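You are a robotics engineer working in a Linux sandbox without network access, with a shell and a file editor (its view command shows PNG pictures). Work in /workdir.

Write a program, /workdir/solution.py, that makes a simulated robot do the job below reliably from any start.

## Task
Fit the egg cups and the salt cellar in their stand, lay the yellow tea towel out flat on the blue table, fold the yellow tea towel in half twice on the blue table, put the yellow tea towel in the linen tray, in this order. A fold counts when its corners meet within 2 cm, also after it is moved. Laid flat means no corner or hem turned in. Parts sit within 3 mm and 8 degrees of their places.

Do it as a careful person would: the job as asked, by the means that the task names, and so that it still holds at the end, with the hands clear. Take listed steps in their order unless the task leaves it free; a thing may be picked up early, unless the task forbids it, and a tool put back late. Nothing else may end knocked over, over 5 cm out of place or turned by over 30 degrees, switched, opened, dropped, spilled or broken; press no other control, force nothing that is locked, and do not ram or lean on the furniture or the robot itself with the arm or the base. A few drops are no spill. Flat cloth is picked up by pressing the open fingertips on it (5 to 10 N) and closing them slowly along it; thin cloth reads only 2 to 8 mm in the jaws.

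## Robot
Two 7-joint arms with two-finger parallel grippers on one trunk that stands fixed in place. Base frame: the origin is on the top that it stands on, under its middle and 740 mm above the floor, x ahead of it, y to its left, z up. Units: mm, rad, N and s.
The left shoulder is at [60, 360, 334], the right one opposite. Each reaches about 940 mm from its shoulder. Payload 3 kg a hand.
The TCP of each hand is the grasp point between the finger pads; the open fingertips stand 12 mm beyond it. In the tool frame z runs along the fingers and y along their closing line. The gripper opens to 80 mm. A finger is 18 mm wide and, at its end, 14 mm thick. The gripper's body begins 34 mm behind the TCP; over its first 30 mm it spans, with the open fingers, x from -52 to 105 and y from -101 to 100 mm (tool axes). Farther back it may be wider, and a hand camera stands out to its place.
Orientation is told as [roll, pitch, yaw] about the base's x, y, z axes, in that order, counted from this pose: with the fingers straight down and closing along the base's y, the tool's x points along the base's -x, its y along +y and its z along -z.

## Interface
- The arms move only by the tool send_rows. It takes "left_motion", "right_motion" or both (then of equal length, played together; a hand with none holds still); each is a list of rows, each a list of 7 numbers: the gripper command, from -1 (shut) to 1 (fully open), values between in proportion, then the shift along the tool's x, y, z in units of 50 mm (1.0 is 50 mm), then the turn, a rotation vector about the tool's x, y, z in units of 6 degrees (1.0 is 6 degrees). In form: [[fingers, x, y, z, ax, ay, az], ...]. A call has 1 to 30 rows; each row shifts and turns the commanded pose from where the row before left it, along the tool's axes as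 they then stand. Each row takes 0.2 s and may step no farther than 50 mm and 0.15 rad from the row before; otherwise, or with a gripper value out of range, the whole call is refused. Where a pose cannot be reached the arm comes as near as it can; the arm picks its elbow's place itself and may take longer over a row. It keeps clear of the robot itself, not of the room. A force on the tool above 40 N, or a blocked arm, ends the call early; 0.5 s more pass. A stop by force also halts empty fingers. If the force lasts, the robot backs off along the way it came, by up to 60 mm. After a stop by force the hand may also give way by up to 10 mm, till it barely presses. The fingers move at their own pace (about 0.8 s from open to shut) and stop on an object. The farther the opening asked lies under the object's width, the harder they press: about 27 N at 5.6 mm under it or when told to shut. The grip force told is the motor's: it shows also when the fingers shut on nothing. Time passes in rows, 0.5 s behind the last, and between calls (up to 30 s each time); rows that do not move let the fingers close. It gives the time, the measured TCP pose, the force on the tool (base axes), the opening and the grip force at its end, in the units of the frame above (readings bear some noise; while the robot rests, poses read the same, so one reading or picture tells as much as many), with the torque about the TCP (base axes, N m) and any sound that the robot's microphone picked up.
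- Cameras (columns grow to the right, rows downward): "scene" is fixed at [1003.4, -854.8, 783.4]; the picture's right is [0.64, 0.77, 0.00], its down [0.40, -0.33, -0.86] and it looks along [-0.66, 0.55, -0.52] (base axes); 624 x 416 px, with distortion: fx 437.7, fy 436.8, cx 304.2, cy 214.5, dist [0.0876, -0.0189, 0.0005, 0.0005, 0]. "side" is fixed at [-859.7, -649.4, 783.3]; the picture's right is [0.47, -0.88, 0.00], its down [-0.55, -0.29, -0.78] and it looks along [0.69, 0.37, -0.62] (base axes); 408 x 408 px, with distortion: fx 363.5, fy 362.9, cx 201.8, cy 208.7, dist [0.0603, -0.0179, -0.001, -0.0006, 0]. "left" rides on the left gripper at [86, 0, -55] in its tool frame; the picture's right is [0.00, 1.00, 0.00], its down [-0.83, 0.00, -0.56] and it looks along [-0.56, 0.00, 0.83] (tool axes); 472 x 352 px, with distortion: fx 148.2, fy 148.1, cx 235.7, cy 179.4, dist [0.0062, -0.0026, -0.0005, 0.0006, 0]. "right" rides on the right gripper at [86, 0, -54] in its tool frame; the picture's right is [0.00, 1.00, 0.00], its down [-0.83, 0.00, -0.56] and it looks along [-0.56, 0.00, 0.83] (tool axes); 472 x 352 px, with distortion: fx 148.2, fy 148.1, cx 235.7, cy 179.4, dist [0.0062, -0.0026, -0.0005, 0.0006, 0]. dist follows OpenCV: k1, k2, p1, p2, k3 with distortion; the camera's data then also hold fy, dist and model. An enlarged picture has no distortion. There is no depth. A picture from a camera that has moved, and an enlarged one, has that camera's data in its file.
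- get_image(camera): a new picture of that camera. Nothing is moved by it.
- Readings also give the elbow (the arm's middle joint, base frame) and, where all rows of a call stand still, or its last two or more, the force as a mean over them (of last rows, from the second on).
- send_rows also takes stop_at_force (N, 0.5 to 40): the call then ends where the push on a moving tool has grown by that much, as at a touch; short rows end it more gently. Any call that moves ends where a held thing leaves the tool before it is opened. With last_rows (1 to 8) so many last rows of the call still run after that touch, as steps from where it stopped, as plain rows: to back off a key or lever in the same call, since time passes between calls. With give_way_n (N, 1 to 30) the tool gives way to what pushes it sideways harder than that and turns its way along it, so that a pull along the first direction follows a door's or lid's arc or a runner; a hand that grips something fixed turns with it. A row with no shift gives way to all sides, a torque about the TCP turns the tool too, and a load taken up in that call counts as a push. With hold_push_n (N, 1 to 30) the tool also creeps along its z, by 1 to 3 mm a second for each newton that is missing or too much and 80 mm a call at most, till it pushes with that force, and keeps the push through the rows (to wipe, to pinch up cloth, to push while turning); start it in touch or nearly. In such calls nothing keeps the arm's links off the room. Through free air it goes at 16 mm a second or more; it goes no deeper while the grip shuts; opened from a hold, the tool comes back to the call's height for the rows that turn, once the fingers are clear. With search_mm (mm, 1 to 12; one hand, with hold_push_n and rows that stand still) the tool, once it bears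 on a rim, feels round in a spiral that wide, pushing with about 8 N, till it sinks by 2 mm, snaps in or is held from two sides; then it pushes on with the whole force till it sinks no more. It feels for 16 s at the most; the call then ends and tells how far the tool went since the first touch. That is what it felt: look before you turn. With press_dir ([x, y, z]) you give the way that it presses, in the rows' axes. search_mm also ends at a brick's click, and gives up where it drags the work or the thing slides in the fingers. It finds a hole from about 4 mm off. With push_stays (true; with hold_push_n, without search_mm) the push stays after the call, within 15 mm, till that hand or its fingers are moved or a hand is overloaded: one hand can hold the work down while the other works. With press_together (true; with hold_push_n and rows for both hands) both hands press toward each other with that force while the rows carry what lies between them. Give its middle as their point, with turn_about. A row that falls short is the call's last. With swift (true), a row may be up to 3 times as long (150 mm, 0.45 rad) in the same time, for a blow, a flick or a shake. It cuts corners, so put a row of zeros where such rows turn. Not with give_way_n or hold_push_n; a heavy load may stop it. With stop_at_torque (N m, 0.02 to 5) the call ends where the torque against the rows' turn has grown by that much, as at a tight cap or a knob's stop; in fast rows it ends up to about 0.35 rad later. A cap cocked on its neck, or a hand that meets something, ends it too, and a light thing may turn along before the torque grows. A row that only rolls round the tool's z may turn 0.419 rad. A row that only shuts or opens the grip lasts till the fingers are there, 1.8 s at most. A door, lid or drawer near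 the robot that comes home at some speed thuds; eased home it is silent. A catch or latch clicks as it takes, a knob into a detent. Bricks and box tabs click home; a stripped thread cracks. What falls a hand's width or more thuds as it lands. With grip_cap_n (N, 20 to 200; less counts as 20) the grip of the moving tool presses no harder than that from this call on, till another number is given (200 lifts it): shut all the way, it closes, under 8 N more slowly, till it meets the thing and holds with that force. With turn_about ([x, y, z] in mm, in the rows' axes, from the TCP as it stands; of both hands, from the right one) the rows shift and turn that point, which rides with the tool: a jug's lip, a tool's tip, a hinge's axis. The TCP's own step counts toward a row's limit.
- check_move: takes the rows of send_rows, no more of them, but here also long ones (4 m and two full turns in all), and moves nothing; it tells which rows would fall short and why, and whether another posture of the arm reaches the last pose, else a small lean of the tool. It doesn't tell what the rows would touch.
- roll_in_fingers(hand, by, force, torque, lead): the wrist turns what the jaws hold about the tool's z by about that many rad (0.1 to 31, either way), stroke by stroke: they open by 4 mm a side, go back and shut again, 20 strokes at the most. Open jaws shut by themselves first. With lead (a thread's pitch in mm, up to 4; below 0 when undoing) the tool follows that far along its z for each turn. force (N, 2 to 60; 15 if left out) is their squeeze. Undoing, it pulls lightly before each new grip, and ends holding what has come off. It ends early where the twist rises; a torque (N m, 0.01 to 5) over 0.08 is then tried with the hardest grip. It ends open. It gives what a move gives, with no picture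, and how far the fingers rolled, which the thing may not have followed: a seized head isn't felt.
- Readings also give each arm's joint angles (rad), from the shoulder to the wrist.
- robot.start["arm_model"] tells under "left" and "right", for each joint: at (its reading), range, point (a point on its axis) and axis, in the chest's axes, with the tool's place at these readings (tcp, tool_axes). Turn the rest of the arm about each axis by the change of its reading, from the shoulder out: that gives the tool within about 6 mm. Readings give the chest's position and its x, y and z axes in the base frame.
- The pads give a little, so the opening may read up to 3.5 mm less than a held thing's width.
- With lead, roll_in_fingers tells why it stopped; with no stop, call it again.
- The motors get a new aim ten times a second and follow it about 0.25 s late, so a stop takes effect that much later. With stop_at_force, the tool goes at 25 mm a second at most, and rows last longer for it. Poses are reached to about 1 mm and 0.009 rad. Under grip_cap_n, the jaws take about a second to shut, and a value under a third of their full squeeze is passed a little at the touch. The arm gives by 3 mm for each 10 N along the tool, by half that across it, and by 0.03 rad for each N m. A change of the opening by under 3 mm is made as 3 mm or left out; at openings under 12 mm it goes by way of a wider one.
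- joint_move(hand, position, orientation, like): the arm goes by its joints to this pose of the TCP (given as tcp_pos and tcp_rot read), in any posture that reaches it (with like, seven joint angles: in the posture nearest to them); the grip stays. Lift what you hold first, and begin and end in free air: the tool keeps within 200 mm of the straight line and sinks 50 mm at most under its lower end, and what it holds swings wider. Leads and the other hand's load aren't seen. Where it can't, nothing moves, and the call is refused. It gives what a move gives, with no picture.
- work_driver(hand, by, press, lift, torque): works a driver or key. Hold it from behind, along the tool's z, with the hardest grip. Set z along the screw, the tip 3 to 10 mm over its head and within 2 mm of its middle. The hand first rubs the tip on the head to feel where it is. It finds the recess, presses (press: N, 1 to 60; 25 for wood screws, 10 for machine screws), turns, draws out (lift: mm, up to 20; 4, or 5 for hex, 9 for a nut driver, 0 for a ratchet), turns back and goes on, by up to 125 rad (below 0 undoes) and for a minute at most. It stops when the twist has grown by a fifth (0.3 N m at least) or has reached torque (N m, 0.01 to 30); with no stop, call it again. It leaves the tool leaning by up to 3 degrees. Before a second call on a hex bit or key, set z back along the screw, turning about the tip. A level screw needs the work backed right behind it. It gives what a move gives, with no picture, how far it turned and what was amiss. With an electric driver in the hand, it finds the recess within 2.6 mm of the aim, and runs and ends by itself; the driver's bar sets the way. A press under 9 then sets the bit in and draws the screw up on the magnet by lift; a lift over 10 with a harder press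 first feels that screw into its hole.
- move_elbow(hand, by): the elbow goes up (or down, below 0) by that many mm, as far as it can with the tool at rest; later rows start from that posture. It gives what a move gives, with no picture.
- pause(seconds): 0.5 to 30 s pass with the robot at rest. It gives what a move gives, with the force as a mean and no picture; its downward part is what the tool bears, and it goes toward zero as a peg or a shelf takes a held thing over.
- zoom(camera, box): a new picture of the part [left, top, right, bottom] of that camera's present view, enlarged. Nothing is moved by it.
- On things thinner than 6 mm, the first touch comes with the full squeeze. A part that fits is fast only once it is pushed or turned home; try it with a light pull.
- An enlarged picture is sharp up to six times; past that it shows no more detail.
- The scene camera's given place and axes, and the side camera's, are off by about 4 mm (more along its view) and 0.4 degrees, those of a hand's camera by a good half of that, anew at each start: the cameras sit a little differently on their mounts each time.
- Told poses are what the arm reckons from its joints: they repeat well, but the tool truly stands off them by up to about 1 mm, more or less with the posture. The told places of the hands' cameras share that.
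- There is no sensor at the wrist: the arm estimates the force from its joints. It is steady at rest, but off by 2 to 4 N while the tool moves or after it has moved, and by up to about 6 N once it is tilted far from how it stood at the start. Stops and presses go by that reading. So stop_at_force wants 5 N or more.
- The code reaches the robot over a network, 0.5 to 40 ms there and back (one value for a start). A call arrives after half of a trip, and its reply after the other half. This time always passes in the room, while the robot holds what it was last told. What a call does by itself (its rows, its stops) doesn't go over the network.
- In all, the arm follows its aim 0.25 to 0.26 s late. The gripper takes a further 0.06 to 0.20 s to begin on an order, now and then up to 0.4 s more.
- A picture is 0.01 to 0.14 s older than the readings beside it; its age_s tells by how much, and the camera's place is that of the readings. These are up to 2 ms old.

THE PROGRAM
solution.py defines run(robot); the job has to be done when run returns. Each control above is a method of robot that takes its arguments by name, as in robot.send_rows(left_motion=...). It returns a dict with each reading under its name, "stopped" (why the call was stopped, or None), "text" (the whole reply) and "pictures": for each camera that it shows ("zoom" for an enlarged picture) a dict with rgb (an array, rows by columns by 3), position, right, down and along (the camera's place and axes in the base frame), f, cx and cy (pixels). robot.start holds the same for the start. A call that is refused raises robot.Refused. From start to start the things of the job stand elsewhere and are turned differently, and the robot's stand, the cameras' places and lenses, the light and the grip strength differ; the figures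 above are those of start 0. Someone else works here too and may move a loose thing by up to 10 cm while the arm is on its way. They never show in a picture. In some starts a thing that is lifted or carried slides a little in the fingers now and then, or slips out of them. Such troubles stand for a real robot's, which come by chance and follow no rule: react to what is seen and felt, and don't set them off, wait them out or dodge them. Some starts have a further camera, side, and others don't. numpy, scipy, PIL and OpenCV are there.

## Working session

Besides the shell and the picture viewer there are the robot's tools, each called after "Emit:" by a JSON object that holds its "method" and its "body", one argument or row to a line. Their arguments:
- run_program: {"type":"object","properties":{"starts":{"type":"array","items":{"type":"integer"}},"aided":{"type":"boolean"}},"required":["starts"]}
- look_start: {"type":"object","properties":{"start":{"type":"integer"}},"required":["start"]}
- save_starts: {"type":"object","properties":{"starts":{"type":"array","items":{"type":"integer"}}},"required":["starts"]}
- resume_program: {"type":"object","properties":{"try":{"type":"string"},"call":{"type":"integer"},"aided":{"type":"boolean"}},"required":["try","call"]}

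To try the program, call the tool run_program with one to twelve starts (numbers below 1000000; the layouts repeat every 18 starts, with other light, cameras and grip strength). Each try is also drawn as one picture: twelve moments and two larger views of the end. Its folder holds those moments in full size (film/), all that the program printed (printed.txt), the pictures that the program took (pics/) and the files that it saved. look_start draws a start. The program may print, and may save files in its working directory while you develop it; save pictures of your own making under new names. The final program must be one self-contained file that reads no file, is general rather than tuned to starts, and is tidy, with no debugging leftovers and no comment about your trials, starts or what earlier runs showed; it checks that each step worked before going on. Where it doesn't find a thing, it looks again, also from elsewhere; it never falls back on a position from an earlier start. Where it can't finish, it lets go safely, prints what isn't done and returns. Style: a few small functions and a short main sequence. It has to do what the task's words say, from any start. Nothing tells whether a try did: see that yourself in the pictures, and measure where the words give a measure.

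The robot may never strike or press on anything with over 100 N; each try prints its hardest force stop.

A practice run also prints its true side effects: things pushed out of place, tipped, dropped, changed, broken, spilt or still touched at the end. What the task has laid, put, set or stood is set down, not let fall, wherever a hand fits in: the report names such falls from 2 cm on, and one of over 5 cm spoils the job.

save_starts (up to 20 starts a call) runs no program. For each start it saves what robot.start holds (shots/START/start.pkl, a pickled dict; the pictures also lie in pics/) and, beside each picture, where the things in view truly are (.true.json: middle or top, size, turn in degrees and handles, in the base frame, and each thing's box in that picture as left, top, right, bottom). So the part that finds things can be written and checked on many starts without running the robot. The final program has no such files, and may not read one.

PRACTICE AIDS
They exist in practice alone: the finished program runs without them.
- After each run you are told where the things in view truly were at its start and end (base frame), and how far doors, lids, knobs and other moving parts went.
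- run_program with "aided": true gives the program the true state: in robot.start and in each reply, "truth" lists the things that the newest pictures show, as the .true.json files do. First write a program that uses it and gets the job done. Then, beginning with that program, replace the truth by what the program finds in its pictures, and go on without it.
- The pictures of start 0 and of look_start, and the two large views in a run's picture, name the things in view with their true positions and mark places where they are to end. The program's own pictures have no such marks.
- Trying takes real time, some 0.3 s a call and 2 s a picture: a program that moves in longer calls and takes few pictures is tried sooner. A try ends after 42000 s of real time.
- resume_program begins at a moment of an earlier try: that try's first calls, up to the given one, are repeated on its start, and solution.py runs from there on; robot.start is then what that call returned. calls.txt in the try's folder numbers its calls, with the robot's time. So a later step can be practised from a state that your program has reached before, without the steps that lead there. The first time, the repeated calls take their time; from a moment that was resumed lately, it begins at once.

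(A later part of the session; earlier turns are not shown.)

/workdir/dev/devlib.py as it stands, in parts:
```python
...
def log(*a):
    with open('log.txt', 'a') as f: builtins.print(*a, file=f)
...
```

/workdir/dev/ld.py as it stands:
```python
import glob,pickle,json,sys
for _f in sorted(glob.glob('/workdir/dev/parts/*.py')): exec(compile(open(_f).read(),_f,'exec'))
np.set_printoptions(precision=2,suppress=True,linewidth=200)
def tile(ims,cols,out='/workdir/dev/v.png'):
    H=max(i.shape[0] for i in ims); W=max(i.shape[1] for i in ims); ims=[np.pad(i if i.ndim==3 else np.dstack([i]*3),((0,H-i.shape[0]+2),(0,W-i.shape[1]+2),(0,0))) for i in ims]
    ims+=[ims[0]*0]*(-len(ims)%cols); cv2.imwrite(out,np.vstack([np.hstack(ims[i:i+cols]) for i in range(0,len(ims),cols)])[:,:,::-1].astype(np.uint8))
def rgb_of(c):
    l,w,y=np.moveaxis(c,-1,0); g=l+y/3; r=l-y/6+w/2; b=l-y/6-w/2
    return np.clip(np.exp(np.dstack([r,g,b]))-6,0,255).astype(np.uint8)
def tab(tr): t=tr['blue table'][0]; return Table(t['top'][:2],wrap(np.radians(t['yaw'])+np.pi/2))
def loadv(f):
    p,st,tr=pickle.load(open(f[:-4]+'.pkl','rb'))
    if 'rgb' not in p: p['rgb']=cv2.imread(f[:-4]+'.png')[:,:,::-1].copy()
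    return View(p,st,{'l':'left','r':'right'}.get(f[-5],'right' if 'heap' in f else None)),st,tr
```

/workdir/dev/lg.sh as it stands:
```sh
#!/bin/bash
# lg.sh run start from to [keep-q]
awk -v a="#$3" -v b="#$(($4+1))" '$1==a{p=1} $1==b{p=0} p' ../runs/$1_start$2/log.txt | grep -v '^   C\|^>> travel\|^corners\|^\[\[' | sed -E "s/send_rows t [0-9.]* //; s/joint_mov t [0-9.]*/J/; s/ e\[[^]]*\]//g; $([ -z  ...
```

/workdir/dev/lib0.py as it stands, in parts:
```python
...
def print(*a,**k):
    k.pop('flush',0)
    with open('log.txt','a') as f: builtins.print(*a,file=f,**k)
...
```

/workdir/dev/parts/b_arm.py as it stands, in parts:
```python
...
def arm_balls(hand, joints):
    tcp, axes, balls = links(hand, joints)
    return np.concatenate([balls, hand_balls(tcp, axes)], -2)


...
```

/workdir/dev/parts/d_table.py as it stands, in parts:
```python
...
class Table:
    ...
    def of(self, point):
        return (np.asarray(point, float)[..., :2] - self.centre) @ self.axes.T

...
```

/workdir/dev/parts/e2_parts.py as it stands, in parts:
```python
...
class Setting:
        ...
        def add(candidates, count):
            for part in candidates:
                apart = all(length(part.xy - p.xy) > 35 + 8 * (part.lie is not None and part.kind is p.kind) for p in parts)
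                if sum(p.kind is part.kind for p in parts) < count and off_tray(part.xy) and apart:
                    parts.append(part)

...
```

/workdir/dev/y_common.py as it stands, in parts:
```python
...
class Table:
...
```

View /workdir/shots/4/pics/000_scene.png

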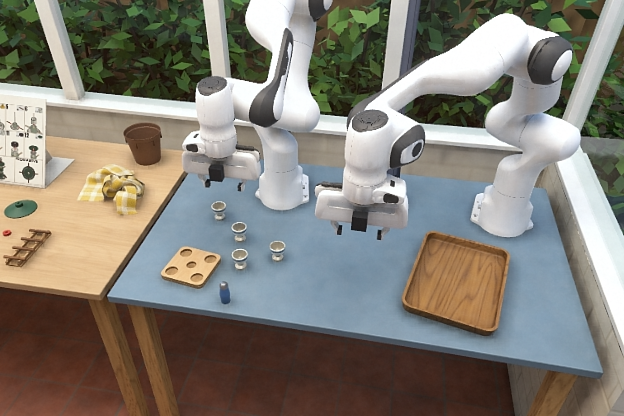

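```bash
cd /workdir/dev; cat > t73.py <<'EOF'
from ld import *
import re
TA=Table((210,-100),0.)
best=[]
for f in sorted(glob.glob('/workdir/runs/0[4-9]*/log.txt')):
    s=int(f.split('start')[1].split('/')[0])%18
    if s not in (2,4,6,8,11,13,16,17): continue
    for l in open(f):
        m=re.match(r'(#\d+) \w+ t \S+ l \[.*?\] F\S+ w\S+ q(\[.*?\])',l)
        if not m: continue
        q=np.array(eval(m[2]))
        if abs(q[0])<.7 and abs(q[2])<.5 and 'outside' not in l: continue
        B=arm_balls('left',q)[2:]; y=TA.of(B)[:,1]+B[:,3]; x=TA.of(B)[:,0]-B[:,3]; k=y.argmax()
        if 'outside' in l: print('HIT',f[14:26],m[1],'ball',k+2,'y%d'%y[k],'at x%d z%d'%(TA.of(B[k])[0],B[k,2]),'minx%d'%x.min())
        else: best.append((y[k],TA.of(B[k])[0],B[k,2],k+2,f[14:26]))
best.sort(reverse=True); seen=set()
for b in best[:120]:
    key=(int(b[1]//40),)
    if key not in seen: seen.add(key); print('free y%d x%d z%d ball%d'%b[:4],b[4])
EOF
python3 t73.py; sed -n 1,30p parts/b_arm.py
```

```text
HIT 057_start157 #230 ball 6 y683 at x-152 z620 minx-268
HIT 057_start157 #416 ball 6 y691 at x-149 z615 minx-266
HIT 057_start160 #356 ball 6 y692 at x-135 z614 minx-257
HIT 077_start188 #329 ball 6 y684 at x-168 z619 minx-283
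HIT 077_start188 #775 ball 6 y689 at x-173 z615 minx-283
HIT 087_start202 #194 ball 5 y676 at x29 z561 minx-313
HIT 087_start204 #161 ball 5 y685 at x20 z562 minx-328
free y692 x-137 z614 ball6 057_start160
free y684 x18 z564 ball5 087_start204
free y681 x-186 z618 ball6 051_start150
free y675 x-34 z600 ball5 087_start204
free y658 x-200 z628 ball6 079_start197
free y651 x-116 z634 ball6 065_start168
free y648 x-77 z629 ball6 079_start193


# ---------------------------------------------------------------- the arms' postures

JOINT_LOW = np.array([-2.862, -1.728, -2.862, 0.105, -2.862, -0.576, -3.648])
JOINT_HIGH = np.array([2.862, 1.728, 2.862, 3.037, 2.862, 3.124, 2.077])
UPPER_ARM, FOREARM, KINK, WRIST, HAND = 316.0, 384.0, 82.5, 88.0, 207.0

# Balls that cover the gripper's body, its cameras and its open fingers: tool x, y, z and radius.
HAND_BALLS = np.array([(0, y, -62, 33) for y in (-70, -35, 0, 35, 70)]
                      + [(-34, 0, -52, 24), (88, 0, -56, 26), (50, 0, -80, 20), (0, 0, -115, 46)]
                      + [(0, y, -120, 28) for y in (-62, 62)]
                      + [(0, y, z, 12) for y in (-38, 38) for z in (-22, 0)], float)
# Balls that cover the mast, its bracket and the arms' feet: base x, y, z and radius.
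MAST_BALLS = np.array([(10 - 0.21 * z, 0, z, 24) for z in range(130, 1100, 40)]
                      + [(x, 0, 92, 35) for x in (-88, -45, 0, 42)] + [(0, 0, 22, 48)], float)
FOOT_BALLS = np.array([(0, 0, z, 62) for z in (90, 140, 190, 240)]
                      + [(0, 0, 25, 74), (-60, 0, 70, 72), (-90, 50, 0, 55), (-90, -50, 0, 55)], float)


def dot(a, b):
    return (a * b).sum(-1, keepdims=True)


def postures(hand, poses, last_joint):
    """The joint angles that reach the poses with those angles of the last joint: four ways each, NaN for none."""
    mirror = np.array([1.0, -SIDE[hand], 1.0])
    axes = axes_of(poses)
    q7 = np.asarray(last_joint, float)[:, None, None, None]
    along = (axes[..., 2] * mirror)[..., None, None, None, :]
```

```bash
cd /workdir/dev; sed -n '1,/PARTS FAILED/p' ../runs/087_start204/rep.txt | cut -c1-100 | tr '\n' '|'; echo; sed -n '/P#140/,/PARTS FAILED/p' ../runs/087_start212/rep.txt | cut -c1-100| tr '\n' '|'; echo; ./lg.sh 087 212 134 187 "" 110 | grep -v "^#[0-9]* s[0-9]\| J \|^options\|>> \|REP\|eased"; ./lg.sh 087 204 7 11 "" 110 | grep "^#[0-9]* [lr]";  ./lg.sh 087 204 39 45 "" 110 | grep "^#[0-9]* [lrJ]\|close"
```

```text
survey #3 t8 True stand [-2,2] seated 0 c2 c3 c6 c4 s3|P#11 Looking again, because the part is not in the fingers|survey #17 t38 True stand [-2,3] seated 0 c3 c1 c2 c2 s3|seat #36 r p0.4 1 off 2 z34|P#45 Looking again, because the part is not in the fingers|survey #52 t98 True stand [-2,3] seated 1 c2 c2 s3 cL3|lie cup [33,-407] 0.25 err [-27,3,-8] h-25 rise 25/7|seat #76 r p0.4 2 off 2 z34|seat #98 r p0.2 3 off 1 z34|seat #118 r p0.2 4 off 1 z43|survey #124 t199 True stand [-2,3] seated 4 cL6|lie cup [31,-409] 0.25 err [-28,0,-5] h-20 rise 18/7|survey #135 t227 True stand [-2,2] seated 4 cL6|lie cup [33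,-408] 0.25 err [-27,1,-4] h-22 rise 21/7|survey #146 t257 True stand [-2,3] seated 4 cL6|lie cup [33,-408] 0.25 err [-27,2,-6] h-23 rise 22/7|survey #170 t314 True stand [-2,2] seated 4 cL3|lie cup [33,-407] 0.25 err [-27,3,-8] h-25 rise 25/7|PARTS FAILED|
P#140 Looking again, because the part is not in the fingers|survey #149 t200 True stand [-5,1] seated 4 s5|P#158 Looking again, because the part is not in the fingers|survey #165 t246 True stand [-4,2] seated 4 s4|P#173 Looking again, because the part is not in the fingers|survey #180 t291 True stand [-4,2] seated 4 s4|P#187 Looking again, because the part is not in the fingers|survey #194 t320 True stand [-4,0] seated 4 s17|P#198 Looking again, because the salt cellar is no longer where it was|survey #206 t362 True stand [-3,0] seated 4 s16|P#209 Looking again, because the salt cellar is no longer where it was|survey #223 t413 True stand [-2,-2] seated 4 sL3|lie lar [120,2] 0.81 err [-2,-3,-2] h5 rise -6/-5|set_down #244 l p1.2|PARTS FAILED|
close [-0.6,0.6] [1.8,-1.8]
#137 l [182 -1.9 106 -14 -11 3.1] F[0,0,2] w51.8/0.1 
#138 l [174 0.0 62 -14 -11 3.1] F[-1,0,2] w51.8/0.1 
#139 l [174 0.0 62 -14 -11 3.1] F[0,0,2] w22.3/30 
#140 l [186 -4.8 142 -14 -11 3.1] F[-2,1,2] w0.0/23 stopped in row 4 (left hand): the held thing left the tool
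close [-5.6,-2.2] [6.7,7.2]
#155 l [130 13 106 -165 -11 -3.0] F[-2,1,2] w51.8/0.1 
#156 l [122 10 62 -165 -11 -3.0] F[-3,-2,2] w51.8/0.0 
#157 l [122 10 62 -165 -11 -3.0] F[-3,-2,2] w0.0/21 
#158 l [138 5.2 141 -165 -11 -3.0] F[-1,1,-1] w0.0/21 
close [0.6,4.6] [1.5,-0.3]
#170 l [132 -1.4 106 -194 -10 3.0] F[-1,-1,4] w52.2/0.0 
#171 l [124 1.8 62 -194 -10 3.1] F[-1,2,2] w52.2/0.1 
#172 l [123 1.9 62 -194 -10 3.0] F[-1,2,1] w0.0/21 
#173 l [138 -3.8 142 -194 -11 3.0] F[0,-3,1] w0.0/21 
close [-7.8,16] [9.7,-12]
#184 r [137 -1.7 106 270 -0.0 0.1] F[0,0,0] w51.8/0.1 
#185 r [137 -2.2 61 270 -0.0 0.1] F[0,1,2] w51.8/0.1 
#186 r [137 -2.2 61 270 -0.0 0.1] F[0,1,1] w0.0/23 
#187 r [121 0.3 142 270 0.1 0.1] F[1,0,1] w0.0/24 
#7 r [250 -484 86 150 -20 11] F[2,0,1] w66.0/0.0 
#8 r [235 -475 44 150 -20 11] F[2,0,2] w66.0/0.0 
#9 r [235 -475 44 150 -20 11] F[2,0,2] w44.4/42 
#10 r [257 -484 112 150 -19 11] F[3,0,2] w6.0/0.1 stopped in row 4 (right hand): the held thing left the tool;
#11 r [261 -485 125 150 -19 11] F[0,-1,1] w0.0/33 
```

```bash
cd /workdir/dev; ls ../runs/087_start204/*fallen*.png | head -3; python3 - <<'EOF'
from ld import *
f=sorted(glob.glob('/workdir/runs/087_start204/s*fallen*.png'))[:2]+sorted(glob.glob('/workdir/runs/087_start212/s*look_closely*.png'))[-5:-1]
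tile([cv2.resize(cv2.imread(x)[:,:,::-1],(330,246)) for x in f],3)
EOF
```

```text
../runs/087_start204/s15_pick_up_fallen_r.png
../runs/087_start204/s16_pick_up_fallen_r.png
../runs/087_start204/s35_pick_up_fallen_r.png
```

View /workdir/dev/v.png

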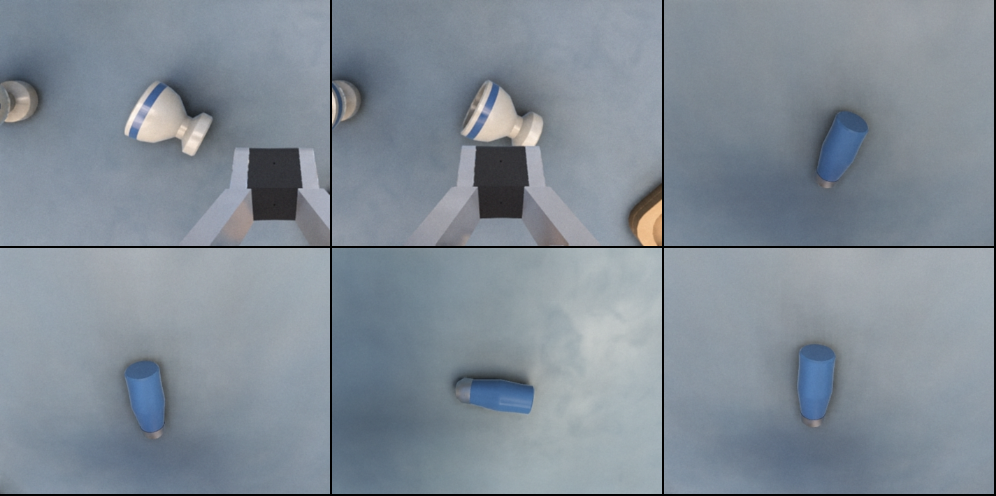

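```bash
cd /workdir/dev; wc -l parts/*.py; cat parts/f2_towel.py
```

```text
   233 parts/a_motion.py
    99 parts/b_arm.py
   130 parts/c_vision.py
   128 parts/d_table.py
   170 parts/e1_reach.py
   261 parts/e2_parts.py
   293 parts/e3_fit.py
    66 parts/f1_tray.py
   675 parts/f2_towel.py
    73 parts/g_main.py
  2128 total


# ---------------------------------------------------------------- seeing the towel

TOWEL = np.array([351.0, 511.0])
FRONT, MIDDLE = TABLE_HALF[0], 100.0
EDGE_BLUR = 4.5
RELAYS = 12
NEAR_CORNER, FAR_CORNER = {"left": 0, "right": 3}, {"left": 1, "right": 2}
FLAP_WAYS = {"left": (0.9, 0.45), "right": (0.9, -0.45)}


class Patch:
    """The points of the table's frame that the towel covers. Corners go: near left, far left, far right, near right."""

    def __init__(self, grid, mask, colour):
        self.points = grid[mask]
        self.area = mask.sum() * (grid[1, 0, 0] - grid[0, 0, 0]) ** 2
        if self.area < 1500:
            raise Trouble("the towel is not to be seen")
        rim = mask & ~ndimage.binary_erosion(mask)
        kernel = disc(int(36 / (grid[1, 0, 0] - grid[0, 0, 0]))).astype(np.float32)
        cover = cv2.filter2D(mask.astype(np.float32), -1, kernel / kernel.sum(), borderType=cv2.BORDER_CONSTANT)
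        self.edge, self.angles = grid[rim], 2 * np.pi * cover[rim]
        self.tips = np.array([self.farthest(way) for way in QUARTERS])
        self.turn = angle_of(across(self.tips[2:].sum(0) - self.tips[:2].sum(0)))
        self.corners = np.array([self.corner(tip, way) for tip, way in zip(self.tips, QUARTERS)])
        self.near, self.far = self.corners[[0, 3]].mean(0), self.corners[[1, 2]].mean(0)
        self.curls, self.sides = length(self.tips - self.corners), length(self.corners - np.roll(self.corners, 1, axis=0))
        slope = np.dot(np.dstack(np.gradient(ndimage.gaussian_filter(colour[..., 1], 1)))[mask], [1, 1j])
        self.weave = slope ** 4 / np.maximum(abs(slope), 1e-6) ** 2

    def farthest(self, way, sharpness=0.0, foot=None):
        """The end that lies farthest along a way, with a gain for being pointed; given an arm's foot, within its reach."""
        beyond = 0.0 if foot is None else np.maximum(10 * (self.edge[:, 0] > FRONT - 8), abs(length(self.edge - foot) - 470) - 280)
        return self.edge[np.argmax(self.edge @ unit(way) - sharpness * self.angles - 3 * beyond)]

    def corner(self, tip, way):
        """Where the two edges beside a tip would meet."""
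        local = turned(self.edge - tip, -self.turn) * way
        beside = (local > -20) & (abs(local[:, ::-1] + 55) < 30)
        return tip + turned(way * (local * beside).sum(0) / np.maximum(beside.sum(0), 1), self.turn)

    def inward(self, tip):
        return unit(self.points[length(self.points - tip) < 50].mean(0) - tip)

    def brink(self, point, inward):
        """Where the line along which a way leads in through a point crosses the edge."""
        beside = self.edge[abs((self.edge - point) @ across(inward)) < 10] - point
        return point + inward * np.percentile((beside @ inward)[beside @ inward < 40], 50)

    def checks(self, point):
        """The way that the checks run round a point, as a complex number of four times that angle."""
        return np.exp(1j * np.angle(self.weave[length(self.points - point) < 42].sum()))

    def misfits(self, size):
        """How far the corners lie from those of such a rectangle, as much of it as is over the table."""
        corners = self.corners.copy()
        for far, near in ((1, 0), (2, 3)):
            side = corners[far] - corners[near]
            corners[far] += unit(side) * max(0.0, size[0] - length(side)) * (self.tips[far, 0] > FRONT - 6)
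        corners, ideal = corners - corners.mean(0), QUARTERS * size / 2
        turn = np.arctan2((across(ideal) * corners).sum(), (ideal * corners).sum())
        return length(turned(ideal, turn) - corners)

    def misfit(self, size):
        return self.misfits(size).max()

    def flaws(self):
        """How much is amiss at each corner of the towel, laid out."""
        return np.maximum(self.misfits(TOWEL), self.curls + 2)

    def is_gathered(self):
        return self.misfit(TOWEL) > 26 or self.sides[::2].mean() < TOWEL[1] - 22

    def is_flat(self):
        whole = (self.sides > np.tile(TOWEL[::-1], 2) - 12).all() and self.area > 0.95 * TOWEL.prod()
        return whole and self.flaws().max() < 9.5 and self.tips[:, 0].max() < FRONT - 4


def towel_in(views, table):
    grid = lattice((-160, -330), (FRONT - 1, 560), 2.0)
    colour, seen = top_view(views, lifted(table.at(grid), 3.0))
    free = seen & (inside(grid, *table.tray, TRAY_HALF) < -5) & (inside(table.at(grid), *table.stand, STAND.half) < -8)
    yellow = (free & (colour[..., 1] > 0.6) & (colour[..., 2] > 0.25)).astype(np.uint8)
    cloth = (free & (colour[..., 1] > 0.25)).astype(np.uint8) & cv2.dilate(yellow, disc(14))
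    return Patch(grid, main_part(cv2.morphologyEx(cloth, cv2.MORPH_OPEN, disc(1)), yellow), colour)


def front_edge(view, table):
    """A point of the table's front edge, from where a view shows it bare; or None."""
    grid = lattice((FRONT - 26, -260), (FRONT + 26, 460), 1.0)[:, ::6]
    colour, seen = view.sample(lifted(table.at(grid)))
    grid, warmth = grid[:, seen.all(0)], colour[:, seen.all(0), 1]
    inner, outer = warmth[:6].mean(0), warmth[-6:].mean(0)
    bare = (inner < inner.min(initial=0.1) + 0.15) & (outer > inner + 0.35)
    if bare.sum() > 6:
        widths = np.clip((outer - warmth)[:, bare] / (outer - inner)[bare], 0, 1).sum(0)
        return np.median(grid[0, bare] + np.outer(widths - EDGE_BLUR, (1, 0)), axis=0)
    return None


def towel_on_table(rig, table, hands=HANDS):
    """The towel, as those hands see it from where they are."""
    views = []
    for h in hands:
        y = table.of(rig.aim[h])[1]
        field = [(x, y + SIDE[h] * dy) for x in (-110, 400) for dy in (-215 if len(hands) > 1 else -290, 150)]
        views.append(look(rig, h, lifted(table.at(field))))
        views[-1].position[:2] -= turned(rig.camera_error[h], rig.aim[h][3])
    points = [point for point in (front_edge(view, table) for view in views) if point is not None]
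    if len(points) == 2 and points[0][1] - points[1][1] > 300:
        table.set_front(*points)
    return towel_in(views, table)


def check_cameras(rig, table):
    """Finds how far off the hands' cameras see the towel under them, from two looks with a quarter turn between."""
    first = dict(rig.aim)
    windows = {h: lifted(lattice(p[:2] - 60, p[:2] + 60, 1.0), 3.0) for h, p in first.items()}

    def checks():
        return {h: look(rig, h, w[::20, ::20].reshape(-1, 3)).sample(w)[0][..., 1].copy() for h, w in windows.items()}

    before = checks()
    rig.go({h: [table.pose(h, table.of(p), p[2], p[3] - table.angle + np.pi / 2)] for h, p in first.items()})
    for h, after in checks().items():
        match = cv2.matchTemplate(after, before[h][14:-14, 14:-14], cv2.TM_CCOEFF_NORMED)
        weights = np.maximum(0, match - match.max() + 0.02)
        shift = turned(np.array(ndimage.center_of_mass(weights)) - 14, -first[h][3])
        if match.max() > 0.7:
            rig.camera_error[h] = -(shift + across(shift)) / 2
    rig.go({h: [p] for h, p in first.items()})


def survey(rig, table, hands=HANDS, middle=MIDDLE, spread=215.0):
    """Looks down on the towel from over its two ends."""
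    lift(rig, table, hands, 130)
    goals = {h: [table.pose(h, (190, middle + spread * SIDE[h]), 300, -SIDE[h] * np.pi / 2)] for h in hands}
    away = [h for h in hands if length((rig.aim[h] - goals[h][0])[:2]) > 450 or length(rig.aim[h][4:]) > 0.3]
    if 0 < len(away) < len(hands):
        rig.go({OTHER[away[0]]: goals[OTHER[away[0]]]})
    for h in away:
        hover(rig, table, h, table.of(goals[h][0]), 300, -SIDE[h] * np.pi / 2)
    rig.go(goals)
    straighten(rig, table, hands)
    return towel_on_table(rig, table, hands)


def survey_laid(rig, table):
    """Looks down on the towel; when it first lies spread out, the hands' cameras are checked on it."""
    patch = survey(rig, table)
    if patch.area < 0.8 * TOWEL.prod() or all(error.any() for error in rig.camera_error.values()):
        return patch
    check_cameras(rig, table)
    return towel_on_table(rig, table)


def towel_in_heap(rig, table):
    """The towel as the right hand sees it beside the table."""
    grid = lattice((-400, -1300), (420, -450), 3.0)
    colour, seen = look(rig, "right").sample(lifted(table.at(grid), 6.0))
    colour = colour - np.median(colour[seen], axis=0) * [0, 1, 1]
    yellow = (seen & (colour[..., 1] > 0.05) & (colour[..., 2] > 0.2)).astype(np.uint8)
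    yellow = cv2.morphologyEx(yellow, cv2.MORPH_OPEN, disc(1))
    return Patch(grid, main_part(cv2.morphologyEx(yellow, cv2.MORPH_CLOSE, disc(6)), yellow), colour)


# ---------------------------------------------------------------- handling the towel

def pinch(rig, table, spots, opening, layers=1, roll=0.0, sweep=0.0, wary=False, rise=39.0):
    """Presses the open fingertips on the cloth, closes them slowly and lifts it a little. Tells which hands missed.

    Each hand has a spot: its point, and the way along which it closes. With roll, the finger that this way
    points from is the lower one; with sweep, the other one does that much more of the closing. Fingers that have
    shut while rubbing on the table often hold feebly, and are shut anew just above it.
    """
    poses, above, drift = {}, {}, {}
    for h, (point, way) in spots.items():
        yaw = wrap(angle_of(way) + np.pi / 2, rig.aim[h][3] - table.angle, np.pi)
        poses[h], above[h] = table.pose(h, point, 15, yaw), [table.pose(h, point, 100, yaw)]
        poses[h][2] = tip_drop(poses[h]) + 3.0 + 1.2 * layers
        poses[h][4:] += roll * way @ table.axes
        drift[h] = lifted(sweep / 2 * way @ table.axes)
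        rig.opening[h] = opening
    rig.go(above)
    rig.raise_elbows(poses)
    if wary:
        rig.move({h: [p] for h, p in poses.items()}, stop_at_force=10.0)
    else:
        rig.go({h: [shifted(p, dz=25)] for h, p in poses.items()}, step=20.0)
        rig.move({h: [p] for h, p in poses.items()}, step=6.0)
    for depth in (2.3, 1.2, 0.6):
        rig.press(poses, depth)
        if not rig.jaws({h: [*np.linspace(rig.opening[h], min(rig.opening[h], 12), 7)[1:], 0, 0] for h in poses}, drift):
            break
    rig.opening.update(dict.fromkeys(poses, 0.0))
    rig.rise(poses, 3)
    for _ in range(2):
        slack = [h for h in poses if rig.width(h) > 1.2 and not rig.holds(h, 12.0)]
        if slack:
            rig.jaws({h: [rig.width(h) + 4.5] for h in slack})
            rig.grip(slack, 0.0)
    rig.rise(poses, rise)
    return [h for h in poses if not rig.holds(h, 2.8)]


def pinch_tip(rig, table, hand, patch, tip, depth, wish):
    """Takes a pointed end of the towel by one of its two hems, with the hand's heading as near to a wish as may be."""
    inward, angle = patch.inward(tip), patch.angles[length(patch.edge - tip).argmin()]
    point = np.minimum(tip + depth * inward, (FRONT - 12, table.tray[0][1] - TRAY_HALF[1] - 48))
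    yaws = [angle_of(inward) + side * angle / 2 + back for side in (-1, 1) for back in (0, np.pi)]
    yaw = min(yaws, key=lambda y: strain(hand, table.pose(hand, point, 15, y)) + abs(wrap(y - wish)))
    way = across(heading(yaw)) * np.sign(across(heading(yaw)) @ inward)
    rig.opening[hand] = 50.0
    rig.go({hand: [table.pose(hand, point, 130, yaw)]})
    return not pinch(rig, table, {hand: (point, way)}, 50.0, roll=0.025)


def take_tip(rig, table, hand, way, middle, patch=None, toward=None):
    """Takes the end of the towel that lies farthest along a way, a little deeper after each miss."""
    for depth in (24.0, 28.0, 33.0, 39.0):
        patch = patch or survey(rig, table, [hand], middle)
        tip = patch.farthest(way, 22.0, table.of(SHOULDER[hand]))
        if pinch_tip(rig, table, hand, patch, tip, depth, -SIDE[hand] * np.pi / 2 if toward is None else angle_of(toward - tip)):
            return
        let_go(rig, table, [hand])
        patch = None
    raise Trouble("a corner of the towel cannot be picked up")


def hold(rig, table):
    """The middle, the span and the turn of the line between the hands."""
    left, right = table.of(rig.aim["left"]), table.of(rig.aim["right"])
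    return (left + right) / 2, length(left - right), wrap(angle_of(left - right) - np.pi / 2)


def check_hold(rig, hands=HANDS):
    if not all(rig.holds(h) for h in hands):
        raise Trouble("the towel slipped out of the fingers")


def stretch(rig, table, most):
    """Draws the hands apart till the towel is taut. Tells their span."""
    centre, span, turn = hold(rig, table)
    z = rig.aim["left"][2]
    rig.move({h: [p] for h, p in table.pair(centre, span + 10, z, turn).items()}, step=3.0)
    rig.move({h: [p] for h, p in table.pair(centre, most, z, turn).items()}, step=10.0, stop_at_force=6.0)
    check_hold(rig)
    return hold(rig, table)[1]


def lay(rig, table, span, profile, y=MIDDLE, step=32.0):
    """Takes the hands, side by side, through a list of x and z."""
    follow(rig, [table.pair(np.array([x, y]), span, z) for x, z in profile], step)
    check_hold(rig)


def let_go(rig, table, hands=HANDS, opening=40.0, away=(0.0, 0.0)):
    """Lowers the hands that hold the towel, opens them, draws them away and lifts them."""
    held = [h for h in hands if rig.holds(h) and rig.aim[h][2] > 46]
    if held:
        rig.go({h: [np.r_[p[:3], rig.aim[h][3], p[4:]]] for h in held
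                for p in [table.pose(h, table.of(rig.aim[h]), 45, rig.aim[h][3] - table.angle)]}, step=30.0)
    rig.grip(hands, opening)
    if any(away):
        rig.shift(hands, *np.array(away) @ table.axes, 15, step=24.0)
    lift(rig, table, hands, 130)


# ---------------------------------------------------------------- laying the towel out

def fetch_towel(rig, table):
    """Takes the towel from its heap, by the end that is nearest to the blue table, and draws it onto that."""
    hand = "right"
    foot = table.of(SHOULDER[hand])
    for attempt in range(6):
        spot = np.array([20.0 - 60 * (attempt % 3), -830.0])
        if not hover(rig, table, hand, spot, 330, angle_of(spot - foot)):
            continue
        heap = towel_in_heap(rig, table)
        from_middle = heap.edge - heap.points.mean(0)
        awkward = np.maximum(0, abs(length(heap.edge - foot) - 450) - 220)
        tip = heap.edge[np.argmax(length(from_middle) + 0.6 * from_middle @ unit((1.0, 1.0)) - 3 * awkward)]
        inward = heap.inward(tip)
        point = tip + (24 + 8 * attempt) * inward
        radial = angle_of(point - foot)
        yaw = radial + np.clip(wrap(angle_of(inward) - radial, 0, np.pi), -0.6, 0.6)
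        rig.go({hand: [table.pose(hand, point, 170, yaw)]})
        if not pinch(rig, table, {hand: (point, across(heading(yaw)))}, 56.0, layers=2, wary=True) and carry_over(rig, table):
            return let_go(rig, table, [hand], 80.0, (-45.0, 0.0))
        rig.grip([hand], 56.0)
< truncated lines 305-390 >
...aim[OTHER[hand]]))
    check_hold(rig)
    lay_out(rig, table, True)


def lay_out(rig, table, inward):
    """Lets the towel hang from the long edge between the hands, and lays it down by drawing it along."""
    lift(rig, table, HANDS, 90)
    for z in (230, 390)[int(hold(rig, table)[0][0] > 190):]:
        follow(rig, [table.pair(np.array([200.0, MIDDLE]), min(hold(rig, table)[1], 430), z)])
        straighten(rig, table)
    span = stretch(rig, table, 496) - 14
    if span < 405:
        raise Trouble("the hands do not hold the long edge of the towel")
    if inward:
        lay(rig, table, span, [(FRONT + 50, 390), (FRONT + 50, 190), (FRONT - 15, 165), (85, 60), (40, 30), (25, 22)])
    else:
        lay(rig, table, span, [(0, 390), (-20, 355), (30, 318), (292, 50), (320, 22)])
    rig.grip(HANDS, 30.0)
    rig.rise(HANDS, 30)


def pinch_corners(rig, table, patch, ends, depths=(0, 5, 12)):
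    """Takes a corner by its long hem with each of these hands. One that misses looks again and tries farther in."""
    along = {h: unit(patch.tips[3 - k] - patch.tips[k]) for h, k in ends.items()}
    inward, hands = {h: across(along[h]) * (-1) ** k for h, k in ends.items()}, list(ends)
    for deeper in depths:
        spots = {h: (patch.tips[ends[h]] + along[h] * (14 + deeper) + inward[h] * (21 + deeper), inward[h]) for h in hands}
        rig.go({h: [table.pose(h, spots[h][0], 130, angle_of(along[h]))] for h in hands})
        hands = pinch(rig, table, spots, 50.0 + deeper, roll=0.025)
        if not hands:
            return True
        let_go(rig, table, hands)
        patch = survey(rig, table, hands)
    let_go(rig, table)
    return False


def relay_by_diagonal(rig, table, patch, sound):
    """Hangs the towel from the far corner on its sound side and from the opposite one, so that the others fall open."""
    other = OTHER[sound]
    if pinch_corners(rig, table, patch, {sound: FAR_CORNER[sound]}):
        rig.shift([sound], *np.array([-45.0, -55 * SIDE[sound]]) @ table.axes, 30)
        if pinch_corners(rig, table, patch, {other: NEAR_CORNER[other]}, (7, 9, 14)):
            lay_flaps(rig, table, stretch_diagonal(rig, table, 470))
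            lay_out_by_flap(rig, table, other)


def press_corners(rig, table, patch):
    """Strokes down the corners that curl up, from within. Tells whether there were any."""
    curled = patch.curls > 5
    for ends in ((1, 2), (0, 3)):
        paths = {h: [table.pose(h, patch.corners[k] + turned(unit(QUARTERS[k]), patch.turn) * out, 15, -SIDE[h] * np.pi / 2)
                     for out in (-52, -18, -6)] for h, k in zip(HANDS, ends) if curled[k]}
        for h, path in paths.items():
            rig.opening[h] = 0.0
            for p, z in zip(path, (11, 9, 3.5)):
                p[2] = tip_drop(p) + z
        if paths:
            rig.go({h: [table.pose(h, table.of(path[0]), 100, -SIDE[h] * np.pi / 2)] for h, path in paths.items()})
            rig.go({h: path[:1] for h, path in paths.items()}, step=22.0)
            rig.move({h: path[1:] for h, path in paths.items()}, step=7.0)
            rig.press(paths, 1.2)
            rig.rise(paths, 35)
            rig.opening.update(dict.fromkeys(paths, 40.0))
            lift(rig, table, paths, 130)
    return curled.any()


def flatten(rig, table, patch, way):
    """Lays the towel out flat, however it lies on the table. An edge comes out best by trailing behind the other."""
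    fresh, held, run, plain = None, True, 0, 0
    if patch.area < 0.85 * TOWEL.prod() or patch.misfit(TOWEL) > 45:
        hold_corners(rig, table, patch, way)
        fresh = upper_flap(rig, table)
        lay_out_by_flap(rig, table, fresh)
    for _ in range(RELAYS):
        patch = survey_laid(rig, table)
        if not patch.is_flat() and patch.flaws().max() < 21 and press_corners(rig, table, patch):
            patch = survey(rig, table)
        if patch.is_flat():
            return patch
        if patch.area < 0.7 * TOWEL.prod():
            break
        flaws = patch.flaws()
        if patch.is_gathered() or plain > 2:
            sound = min(HANDS, key=lambda h: patch.curls[FAR_CORNER[h]] - 10 * (h == fresh))
            relay_by_diagonal(rig, table, patch, sound)
            fresh, held, run, plain = OTHER[sound], True, 0, 0
        else:
            far = (flaws[::3].max() > min(11, flaws[1:3].max()) or run < -1) if held else run < 0
            fresh, run, plain = None, max(run, 0) + 1 if far else min(run, 0) - 1, plain + 1
            held = pinch_corners(rig, table, patch, FAR_CORNER if far else NEAR_CORNER)
            if held:
                lay_out(rig, table, not far or run % 3 == 0)
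    raise Trouble("the towel does not lie flat")


# ---------------------------------------------------------------- folding the towel and putting it away

ONCE_FOLDED, TWICE_FOLDED = np.array([257.0, 355.0]), np.array([256.0, 179.0])
SLANT = 0.13
TRAY_BEHIND = np.array([3.0, 95.0, np.pi / 2])


def pinch_middle(rig, table, patch):
    """Takes the flat towel by the line that halves it, with the left hand near and the right one far."""
    way, hands = unit(patch.far - patch.near), HANDS
    ends = {"left": patch.brink(patch.near, way), "right": patch.brink(patch.far, -way)}
    follow(rig, [table.pair((patch.near + patch.far) / 2, TOWEL[0] - 28, 200, turn) for turn in (0.4, 0.8, 1.2, 1.57)])
    for inset in (14, 18, 22):
        hands = pinch(rig, table, {h: (ends[h] + SIDE[h] * inset * way, across(way)) for h in hands}, 58.0)
        if not hands:
            return
        let_go(rig, table, hands, 58.0)
    raise Trouble("the towel cannot be picked up by its middle")


def hang_over_edge(rig, pair, centre, turn, z, y):
    """Takes the towel, hanging, out beyond the front edge, and turns it to face that. pair gives the hands' poses."""
    rig.raise_elbows()
    out = np.array([FRONT + 55, y])
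    follow(rig, [pair(centre + (out - centre) * k * k, z, turn * (1 - k)) for k in np.linspace(0, 1, 7)[1:]], 40.0)
    rig.raise_elbows()
    check_hold(rig)


def fold_once(rig, table, patch):
    """Lets the towel hang from its middle, and draws it in over the front edge till just one corner stands over."""
    pinch_middle(rig, table, patch)
    (centre, span, turn), y = hold(rig, table), max(table.of(holes_of(table.stand, CUP))[:, 1].max() + 292, -10.0)

    def pair(xy, z, turn):
        return table.pair(xy, span + 2, z, turn)

    follow(rig, [pair(centre, z, turn) for z in (128, 300)])
    hang_over_edge(rig, pair, centre, turn, 300, y + 30)
    follow(rig, [pair((FRONT + 55, y + 30), 135, 0.0)] + [pair((143, y) + out * heading(SLANT), z, SLANT)
                                                          for out, z in ((215, 110), (72, 55), (20, 30), (0, 22))], 28.0)
    check_hold(rig)
    rig.grip(HANDS, 24.0)
    rig.shift(HANDS, *-36 * heading(SLANT + table.angle), 14, step=10.0)
    patch = survey(rig, table, middle=y + 10, spread=165.0)
    if patch.misfit(ONCE_FOLDED) > 10:
        raise Trouble("the first fold is not true")
    return patch


def edge_pose(table, x, y, z, opening):
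    """A pose of the right hand from beyond the front edge, with the tip of its lower finger at that point."""
    xy = table.at((FRONT + x, y))
    p = pose(xy, z, wrist_yaw("right", xy, np.pi / 2 + table.angle), -0.74 * table.axes[0])
    return shifted(p, *axes_of(p) @ [0.0, opening / 2, -12.0])


def grip_edge(rig, table, y):
    """Takes all the layers of the edge that stands over, by their faces."""
    hand = "right"
    joints, costs = present_space(rig, table, hand).best_postures(edge_pose(table, 30, y, 90, 80)[None, None])
    if not np.isfinite(costs[0]) or not travel(rig, table, hand, joints[0]):
        raise Trouble("the right arm cannot get to the table's edge")
    rig.opening[hand] = 80.0
    rig.go({hand: [edge_pose(table, 64, y, 15, 80)]})
    rig.go({hand: [edge_pose(table, x, y, -36, 80) for x in (53, 8)]}, step=15.0)
    rig.go({hand: [edge_pose(table, x, y, z, 80) for x, z in ((6, 3), (0, 8))]}, step=6.0)
    rig.jaws({hand: [70, 60, 50, 40, 30, 20, 12]}, {hand: axes_of(rig.aim[hand])[:, 1] / 2})
    rig.grip([hand], 0.0)


def take_right_edge(rig, table, patch, layers, inset):
    """Takes the folded towel by its right edge. The left hand scoops up the corner at which the fold ties its layers."""
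    for deeper in (0, 4, -2, 8):
        rest(rig, table, "right")
        far, near = patch.corners[2:]
        along = unit(far - near)
        point = patch.brink(near + 22 * along, across(along)) + (9 + deeper) * across(along)
        rig.go({"left": [table.pose("left", point, 200, 0.0)]})
        if not pinch(rig, table, {"left": (point, across(along))}, 42.0, layers, roll=0.09, sweep=-1.0, rise=17.0):
            grip_edge(rig, table, far[1] + inset)
            break
        let_go(rig, table, ["left"], 24.0)
        patch = survey(rig, table, middle=patch.near[1], spread=165.0)
    check_hold(rig)
    return patch


def fold_again(rig, table, patch):
    """Carries the right edge of the doubled towel over onto its left one; the right hand turns over with it."""
    near_left, far_left, _, near_right = take_right_edge(rig, table, patch, 2, 16.0).corners
    first, turn = dict(rig.aim), angle_of(-across(near_left - near_right))
    grips = {h: turned(table.of(first[h]) - near_right, -turn) for h in HANDS}
    ends = {"left": lifted(near_left + turned(grips["left"] * [1, -1] + (0, 23), turn), 22.0),
            "right": lifted(near_left + (grips["right"][0] + 3) * unit(far_left - near_left) - 18 * across(heading(turn)), 25.0)}
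    shares = np.linspace(0, 1, 13)[1:]
    arch = 150 * (1 - abs(2 * shares - 1) ** 1.4) ** (1 / 1.4)
    paths = {}
    for h, lean in (("left", (0.0, 0.0)), ("right", (-0.65, 0.2))):
        last = pose(table.at(ends[h][:2]), ends[h][2], first[h][3], np.array(lean) @ table.axes)
        paths[h] = first[h] + shares[:, None] * (last - first[h])
        paths[h][:, 2] += arch * (0.92 if h == "left" else 1.0)
    paths["right"][:, 3] -= np.interp(shares, (0, 0.2, 0.7, 1), (0, 1.1, 1.7, 2.7))
    rig.go(paths, 24.0)
    check_hold(rig)
    rig.jaws({"left": [24.0], "right": [16.0]})
    away = np.r_[45 * table.axes[0], 15.0, 0.0, 0.25 * table.axes[0]]
    rig.go({"right": [rig.aim["right"] + away], "left": [shifted(rig.aim["left"], dz=30)]}, 14.0)
    rest(rig, table, "left")
    return twice_folded(rig, table)


def twice_folded(rig, table):
    patch = survey(rig, table)
    if patch.misfit(TWICE_FOLDED) > 13:
        raise Trouble("the second fold is not true")
    return patch


def draw_to_edge(rig, table, patch):
    """Sets the fingertips on the folded towel, by its fold, and draws it along till that stands over the front edge."""
    hand, (far, near) = "right", patch.corners[2:]
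    along = unit(far - near)
    low = table.pose(hand, near + 165 * along + 18 * across(along), 21, angle_of(across(along)))
    rig.opening[hand] = 44.0
    rig.go({hand: [shifted(low, dz=70)]})
    rig.go({hand: [low]}, step=18.0)
    rig.press([hand], 1.6)
    way = (FRONT + 48 - TWICE_FOLDED[0] - near[0]) * along @ table.axes
    rig.move({hand: [rig.aim[hand] + [*way, -0.3, -0.08, 0.0, 0.0]]}, step=5.0)
    rig.rise([hand], 40)


def load_tray(rig, table):
    """Brings the tray up behind the folded towel, lets that hang from its fold and draws it in over the rim."""
    slide_tray(rig, table, (135.0, 430.0, 0.1), (128.0, 425.0, 1.4), (45.0, 408.0, 1.4), (12.0, 260.0, 1.5), TRAY_BEHIND)
    take_right_edge(rig, table, twice_folded(rig, table), 3, 22.0)
    (centre, span, turn), (middle, angle) = hold(rig, table), table.tray
    aside = 114 - span / 2

    def pair(xy, z, turn):
        way = heading(np.pi / 2 + turn)
        twist, lean = [np.interp(z, (35, 90, 190), values) for values in ((0.0, 0.3, 0.75), (0.22, 0.25, 0.25))]
        return {"left": table.pose("left", xy + way * span / 2, z, turn - np.pi / 2, True, -0.2 * way),
                "right": table.pose("right", xy - way * span / 2, z, turn - twist, True, lean * way + 0.2 * across(way))}

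    follow(rig, [pair(centre + (-20, 70), 190, turn)], 30.0)
    hang_over_edge(rig, pair, centre + (-20, 70), turn, 190, middle[1] + aside)
    follow(rig, [pair((x, middle[1] + aside), z, 0.0) for x, z in ((FRONT + 55, 93), (FRONT - 10, 75), (270, 55), (190, 60))], 28.0)
    follow(rig, [pair(middle + turned((aside, inward), angle), z, angle - np.pi / 2)
                 for inward, z in ((-145, 75), (-80, 85), (10, 70), (49, 48), (62, 34))], 20.0)
    check_hold(rig)
    rig.jaws({"left": [30.0], "right": [56.0]})
    rig.rise(HANDS, 36)
    rig.shift(HANDS, *70 * table.axes[0], 80)


def towel_in_tray(view, table):
    """The towel in and round the tray, in the tray's frame. It is told from the wood by being lighter."""
    grid = lattice(-TRAY_HALF - 60, TRAY_HALF + 60, 1.5)
    colour, seen = top_view([view], lifted(table.at(table.tray[0] + turned(grid, table.tray[1])), TRAY_FLOOR + 4))
    green, warm = colour[..., 0] + colour[..., 2] / 3, seen & (colour[..., 1] > 0.25)
    yellow = cv2.morphologyEx((warm & (colour[..., 1] > 0.6) & (colour[..., 2] > 0.5)).astype(np.uint8), cv2.MORPH_OPEN, disc(3))
    wood = warm & (inside(grid, 0, 0, TRAY_HALF) > 0) & (cv2.dilate(yellow, disc(12)) == 0)
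    light = warm & (green > (np.median(green[yellow > 0]) + np.median(green[wood])) / 2) if yellow.any() else yellow > 0
    cloth = (light.astype(np.uint8) | yellow) & cv2.dilate(yellow, disc(30))
    return Patch(grid, main_part(cv2.morphologyEx(cloth, cv2.MORPH_OPEN, disc(2)), yellow), colour)


def check_tray(rig, table):
    rest(rig, table, "right")
    patch = towel_in_tray(see_tray(rig, table), table)
    if (abs(patch.points) > TRAY_HALF + 3).any():
        raise Trouble("the towel does not lie within the tray")
    return patch


def check_folds(patch):
    """A layer that has slid shows as a step at the corner where all of them end, or as too wide a towel."""
    if patch.misfit(TWICE_FOLDED) > 11 or patch.curls[NEAR_CORNER["right"]] > 10 or patch.points[:, 1].min() < -103:
        raise Trouble("the folds have not held")


def empty_tray(rig, table):
    """Draws the towel out of the tray, if it is there, and leaves it on the table."""
    for _ in range(3):
        rest(rig, table, "right")
        view = see_tray(rig, table)
        try:
            points = towel_in_tray(view, table).points
        except Trouble:
            return
        points = points[(abs(points) < TRAY_HALF - 35).all(1)]
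        if len(points) < 100:
            return
        point = table.tray[0] + turned(nearest(points, points.mean(0)), table.tray[1])
        rig.go({"left": [table.pose("left", point, 170, -np.pi / 2)]})
        if not pinch(rig, table, {"left": (point, np.array([1.0, 0.0]))}, 50.0, layers=6, wary=True):
            rig.go({"left": [table.pose("left", xy, z, -np.pi / 2, True) for xy, z in ((point, 480), ((290, -60), 480), ((290, -60), 130))]})
        let_go(rig, table, ["left"])
```

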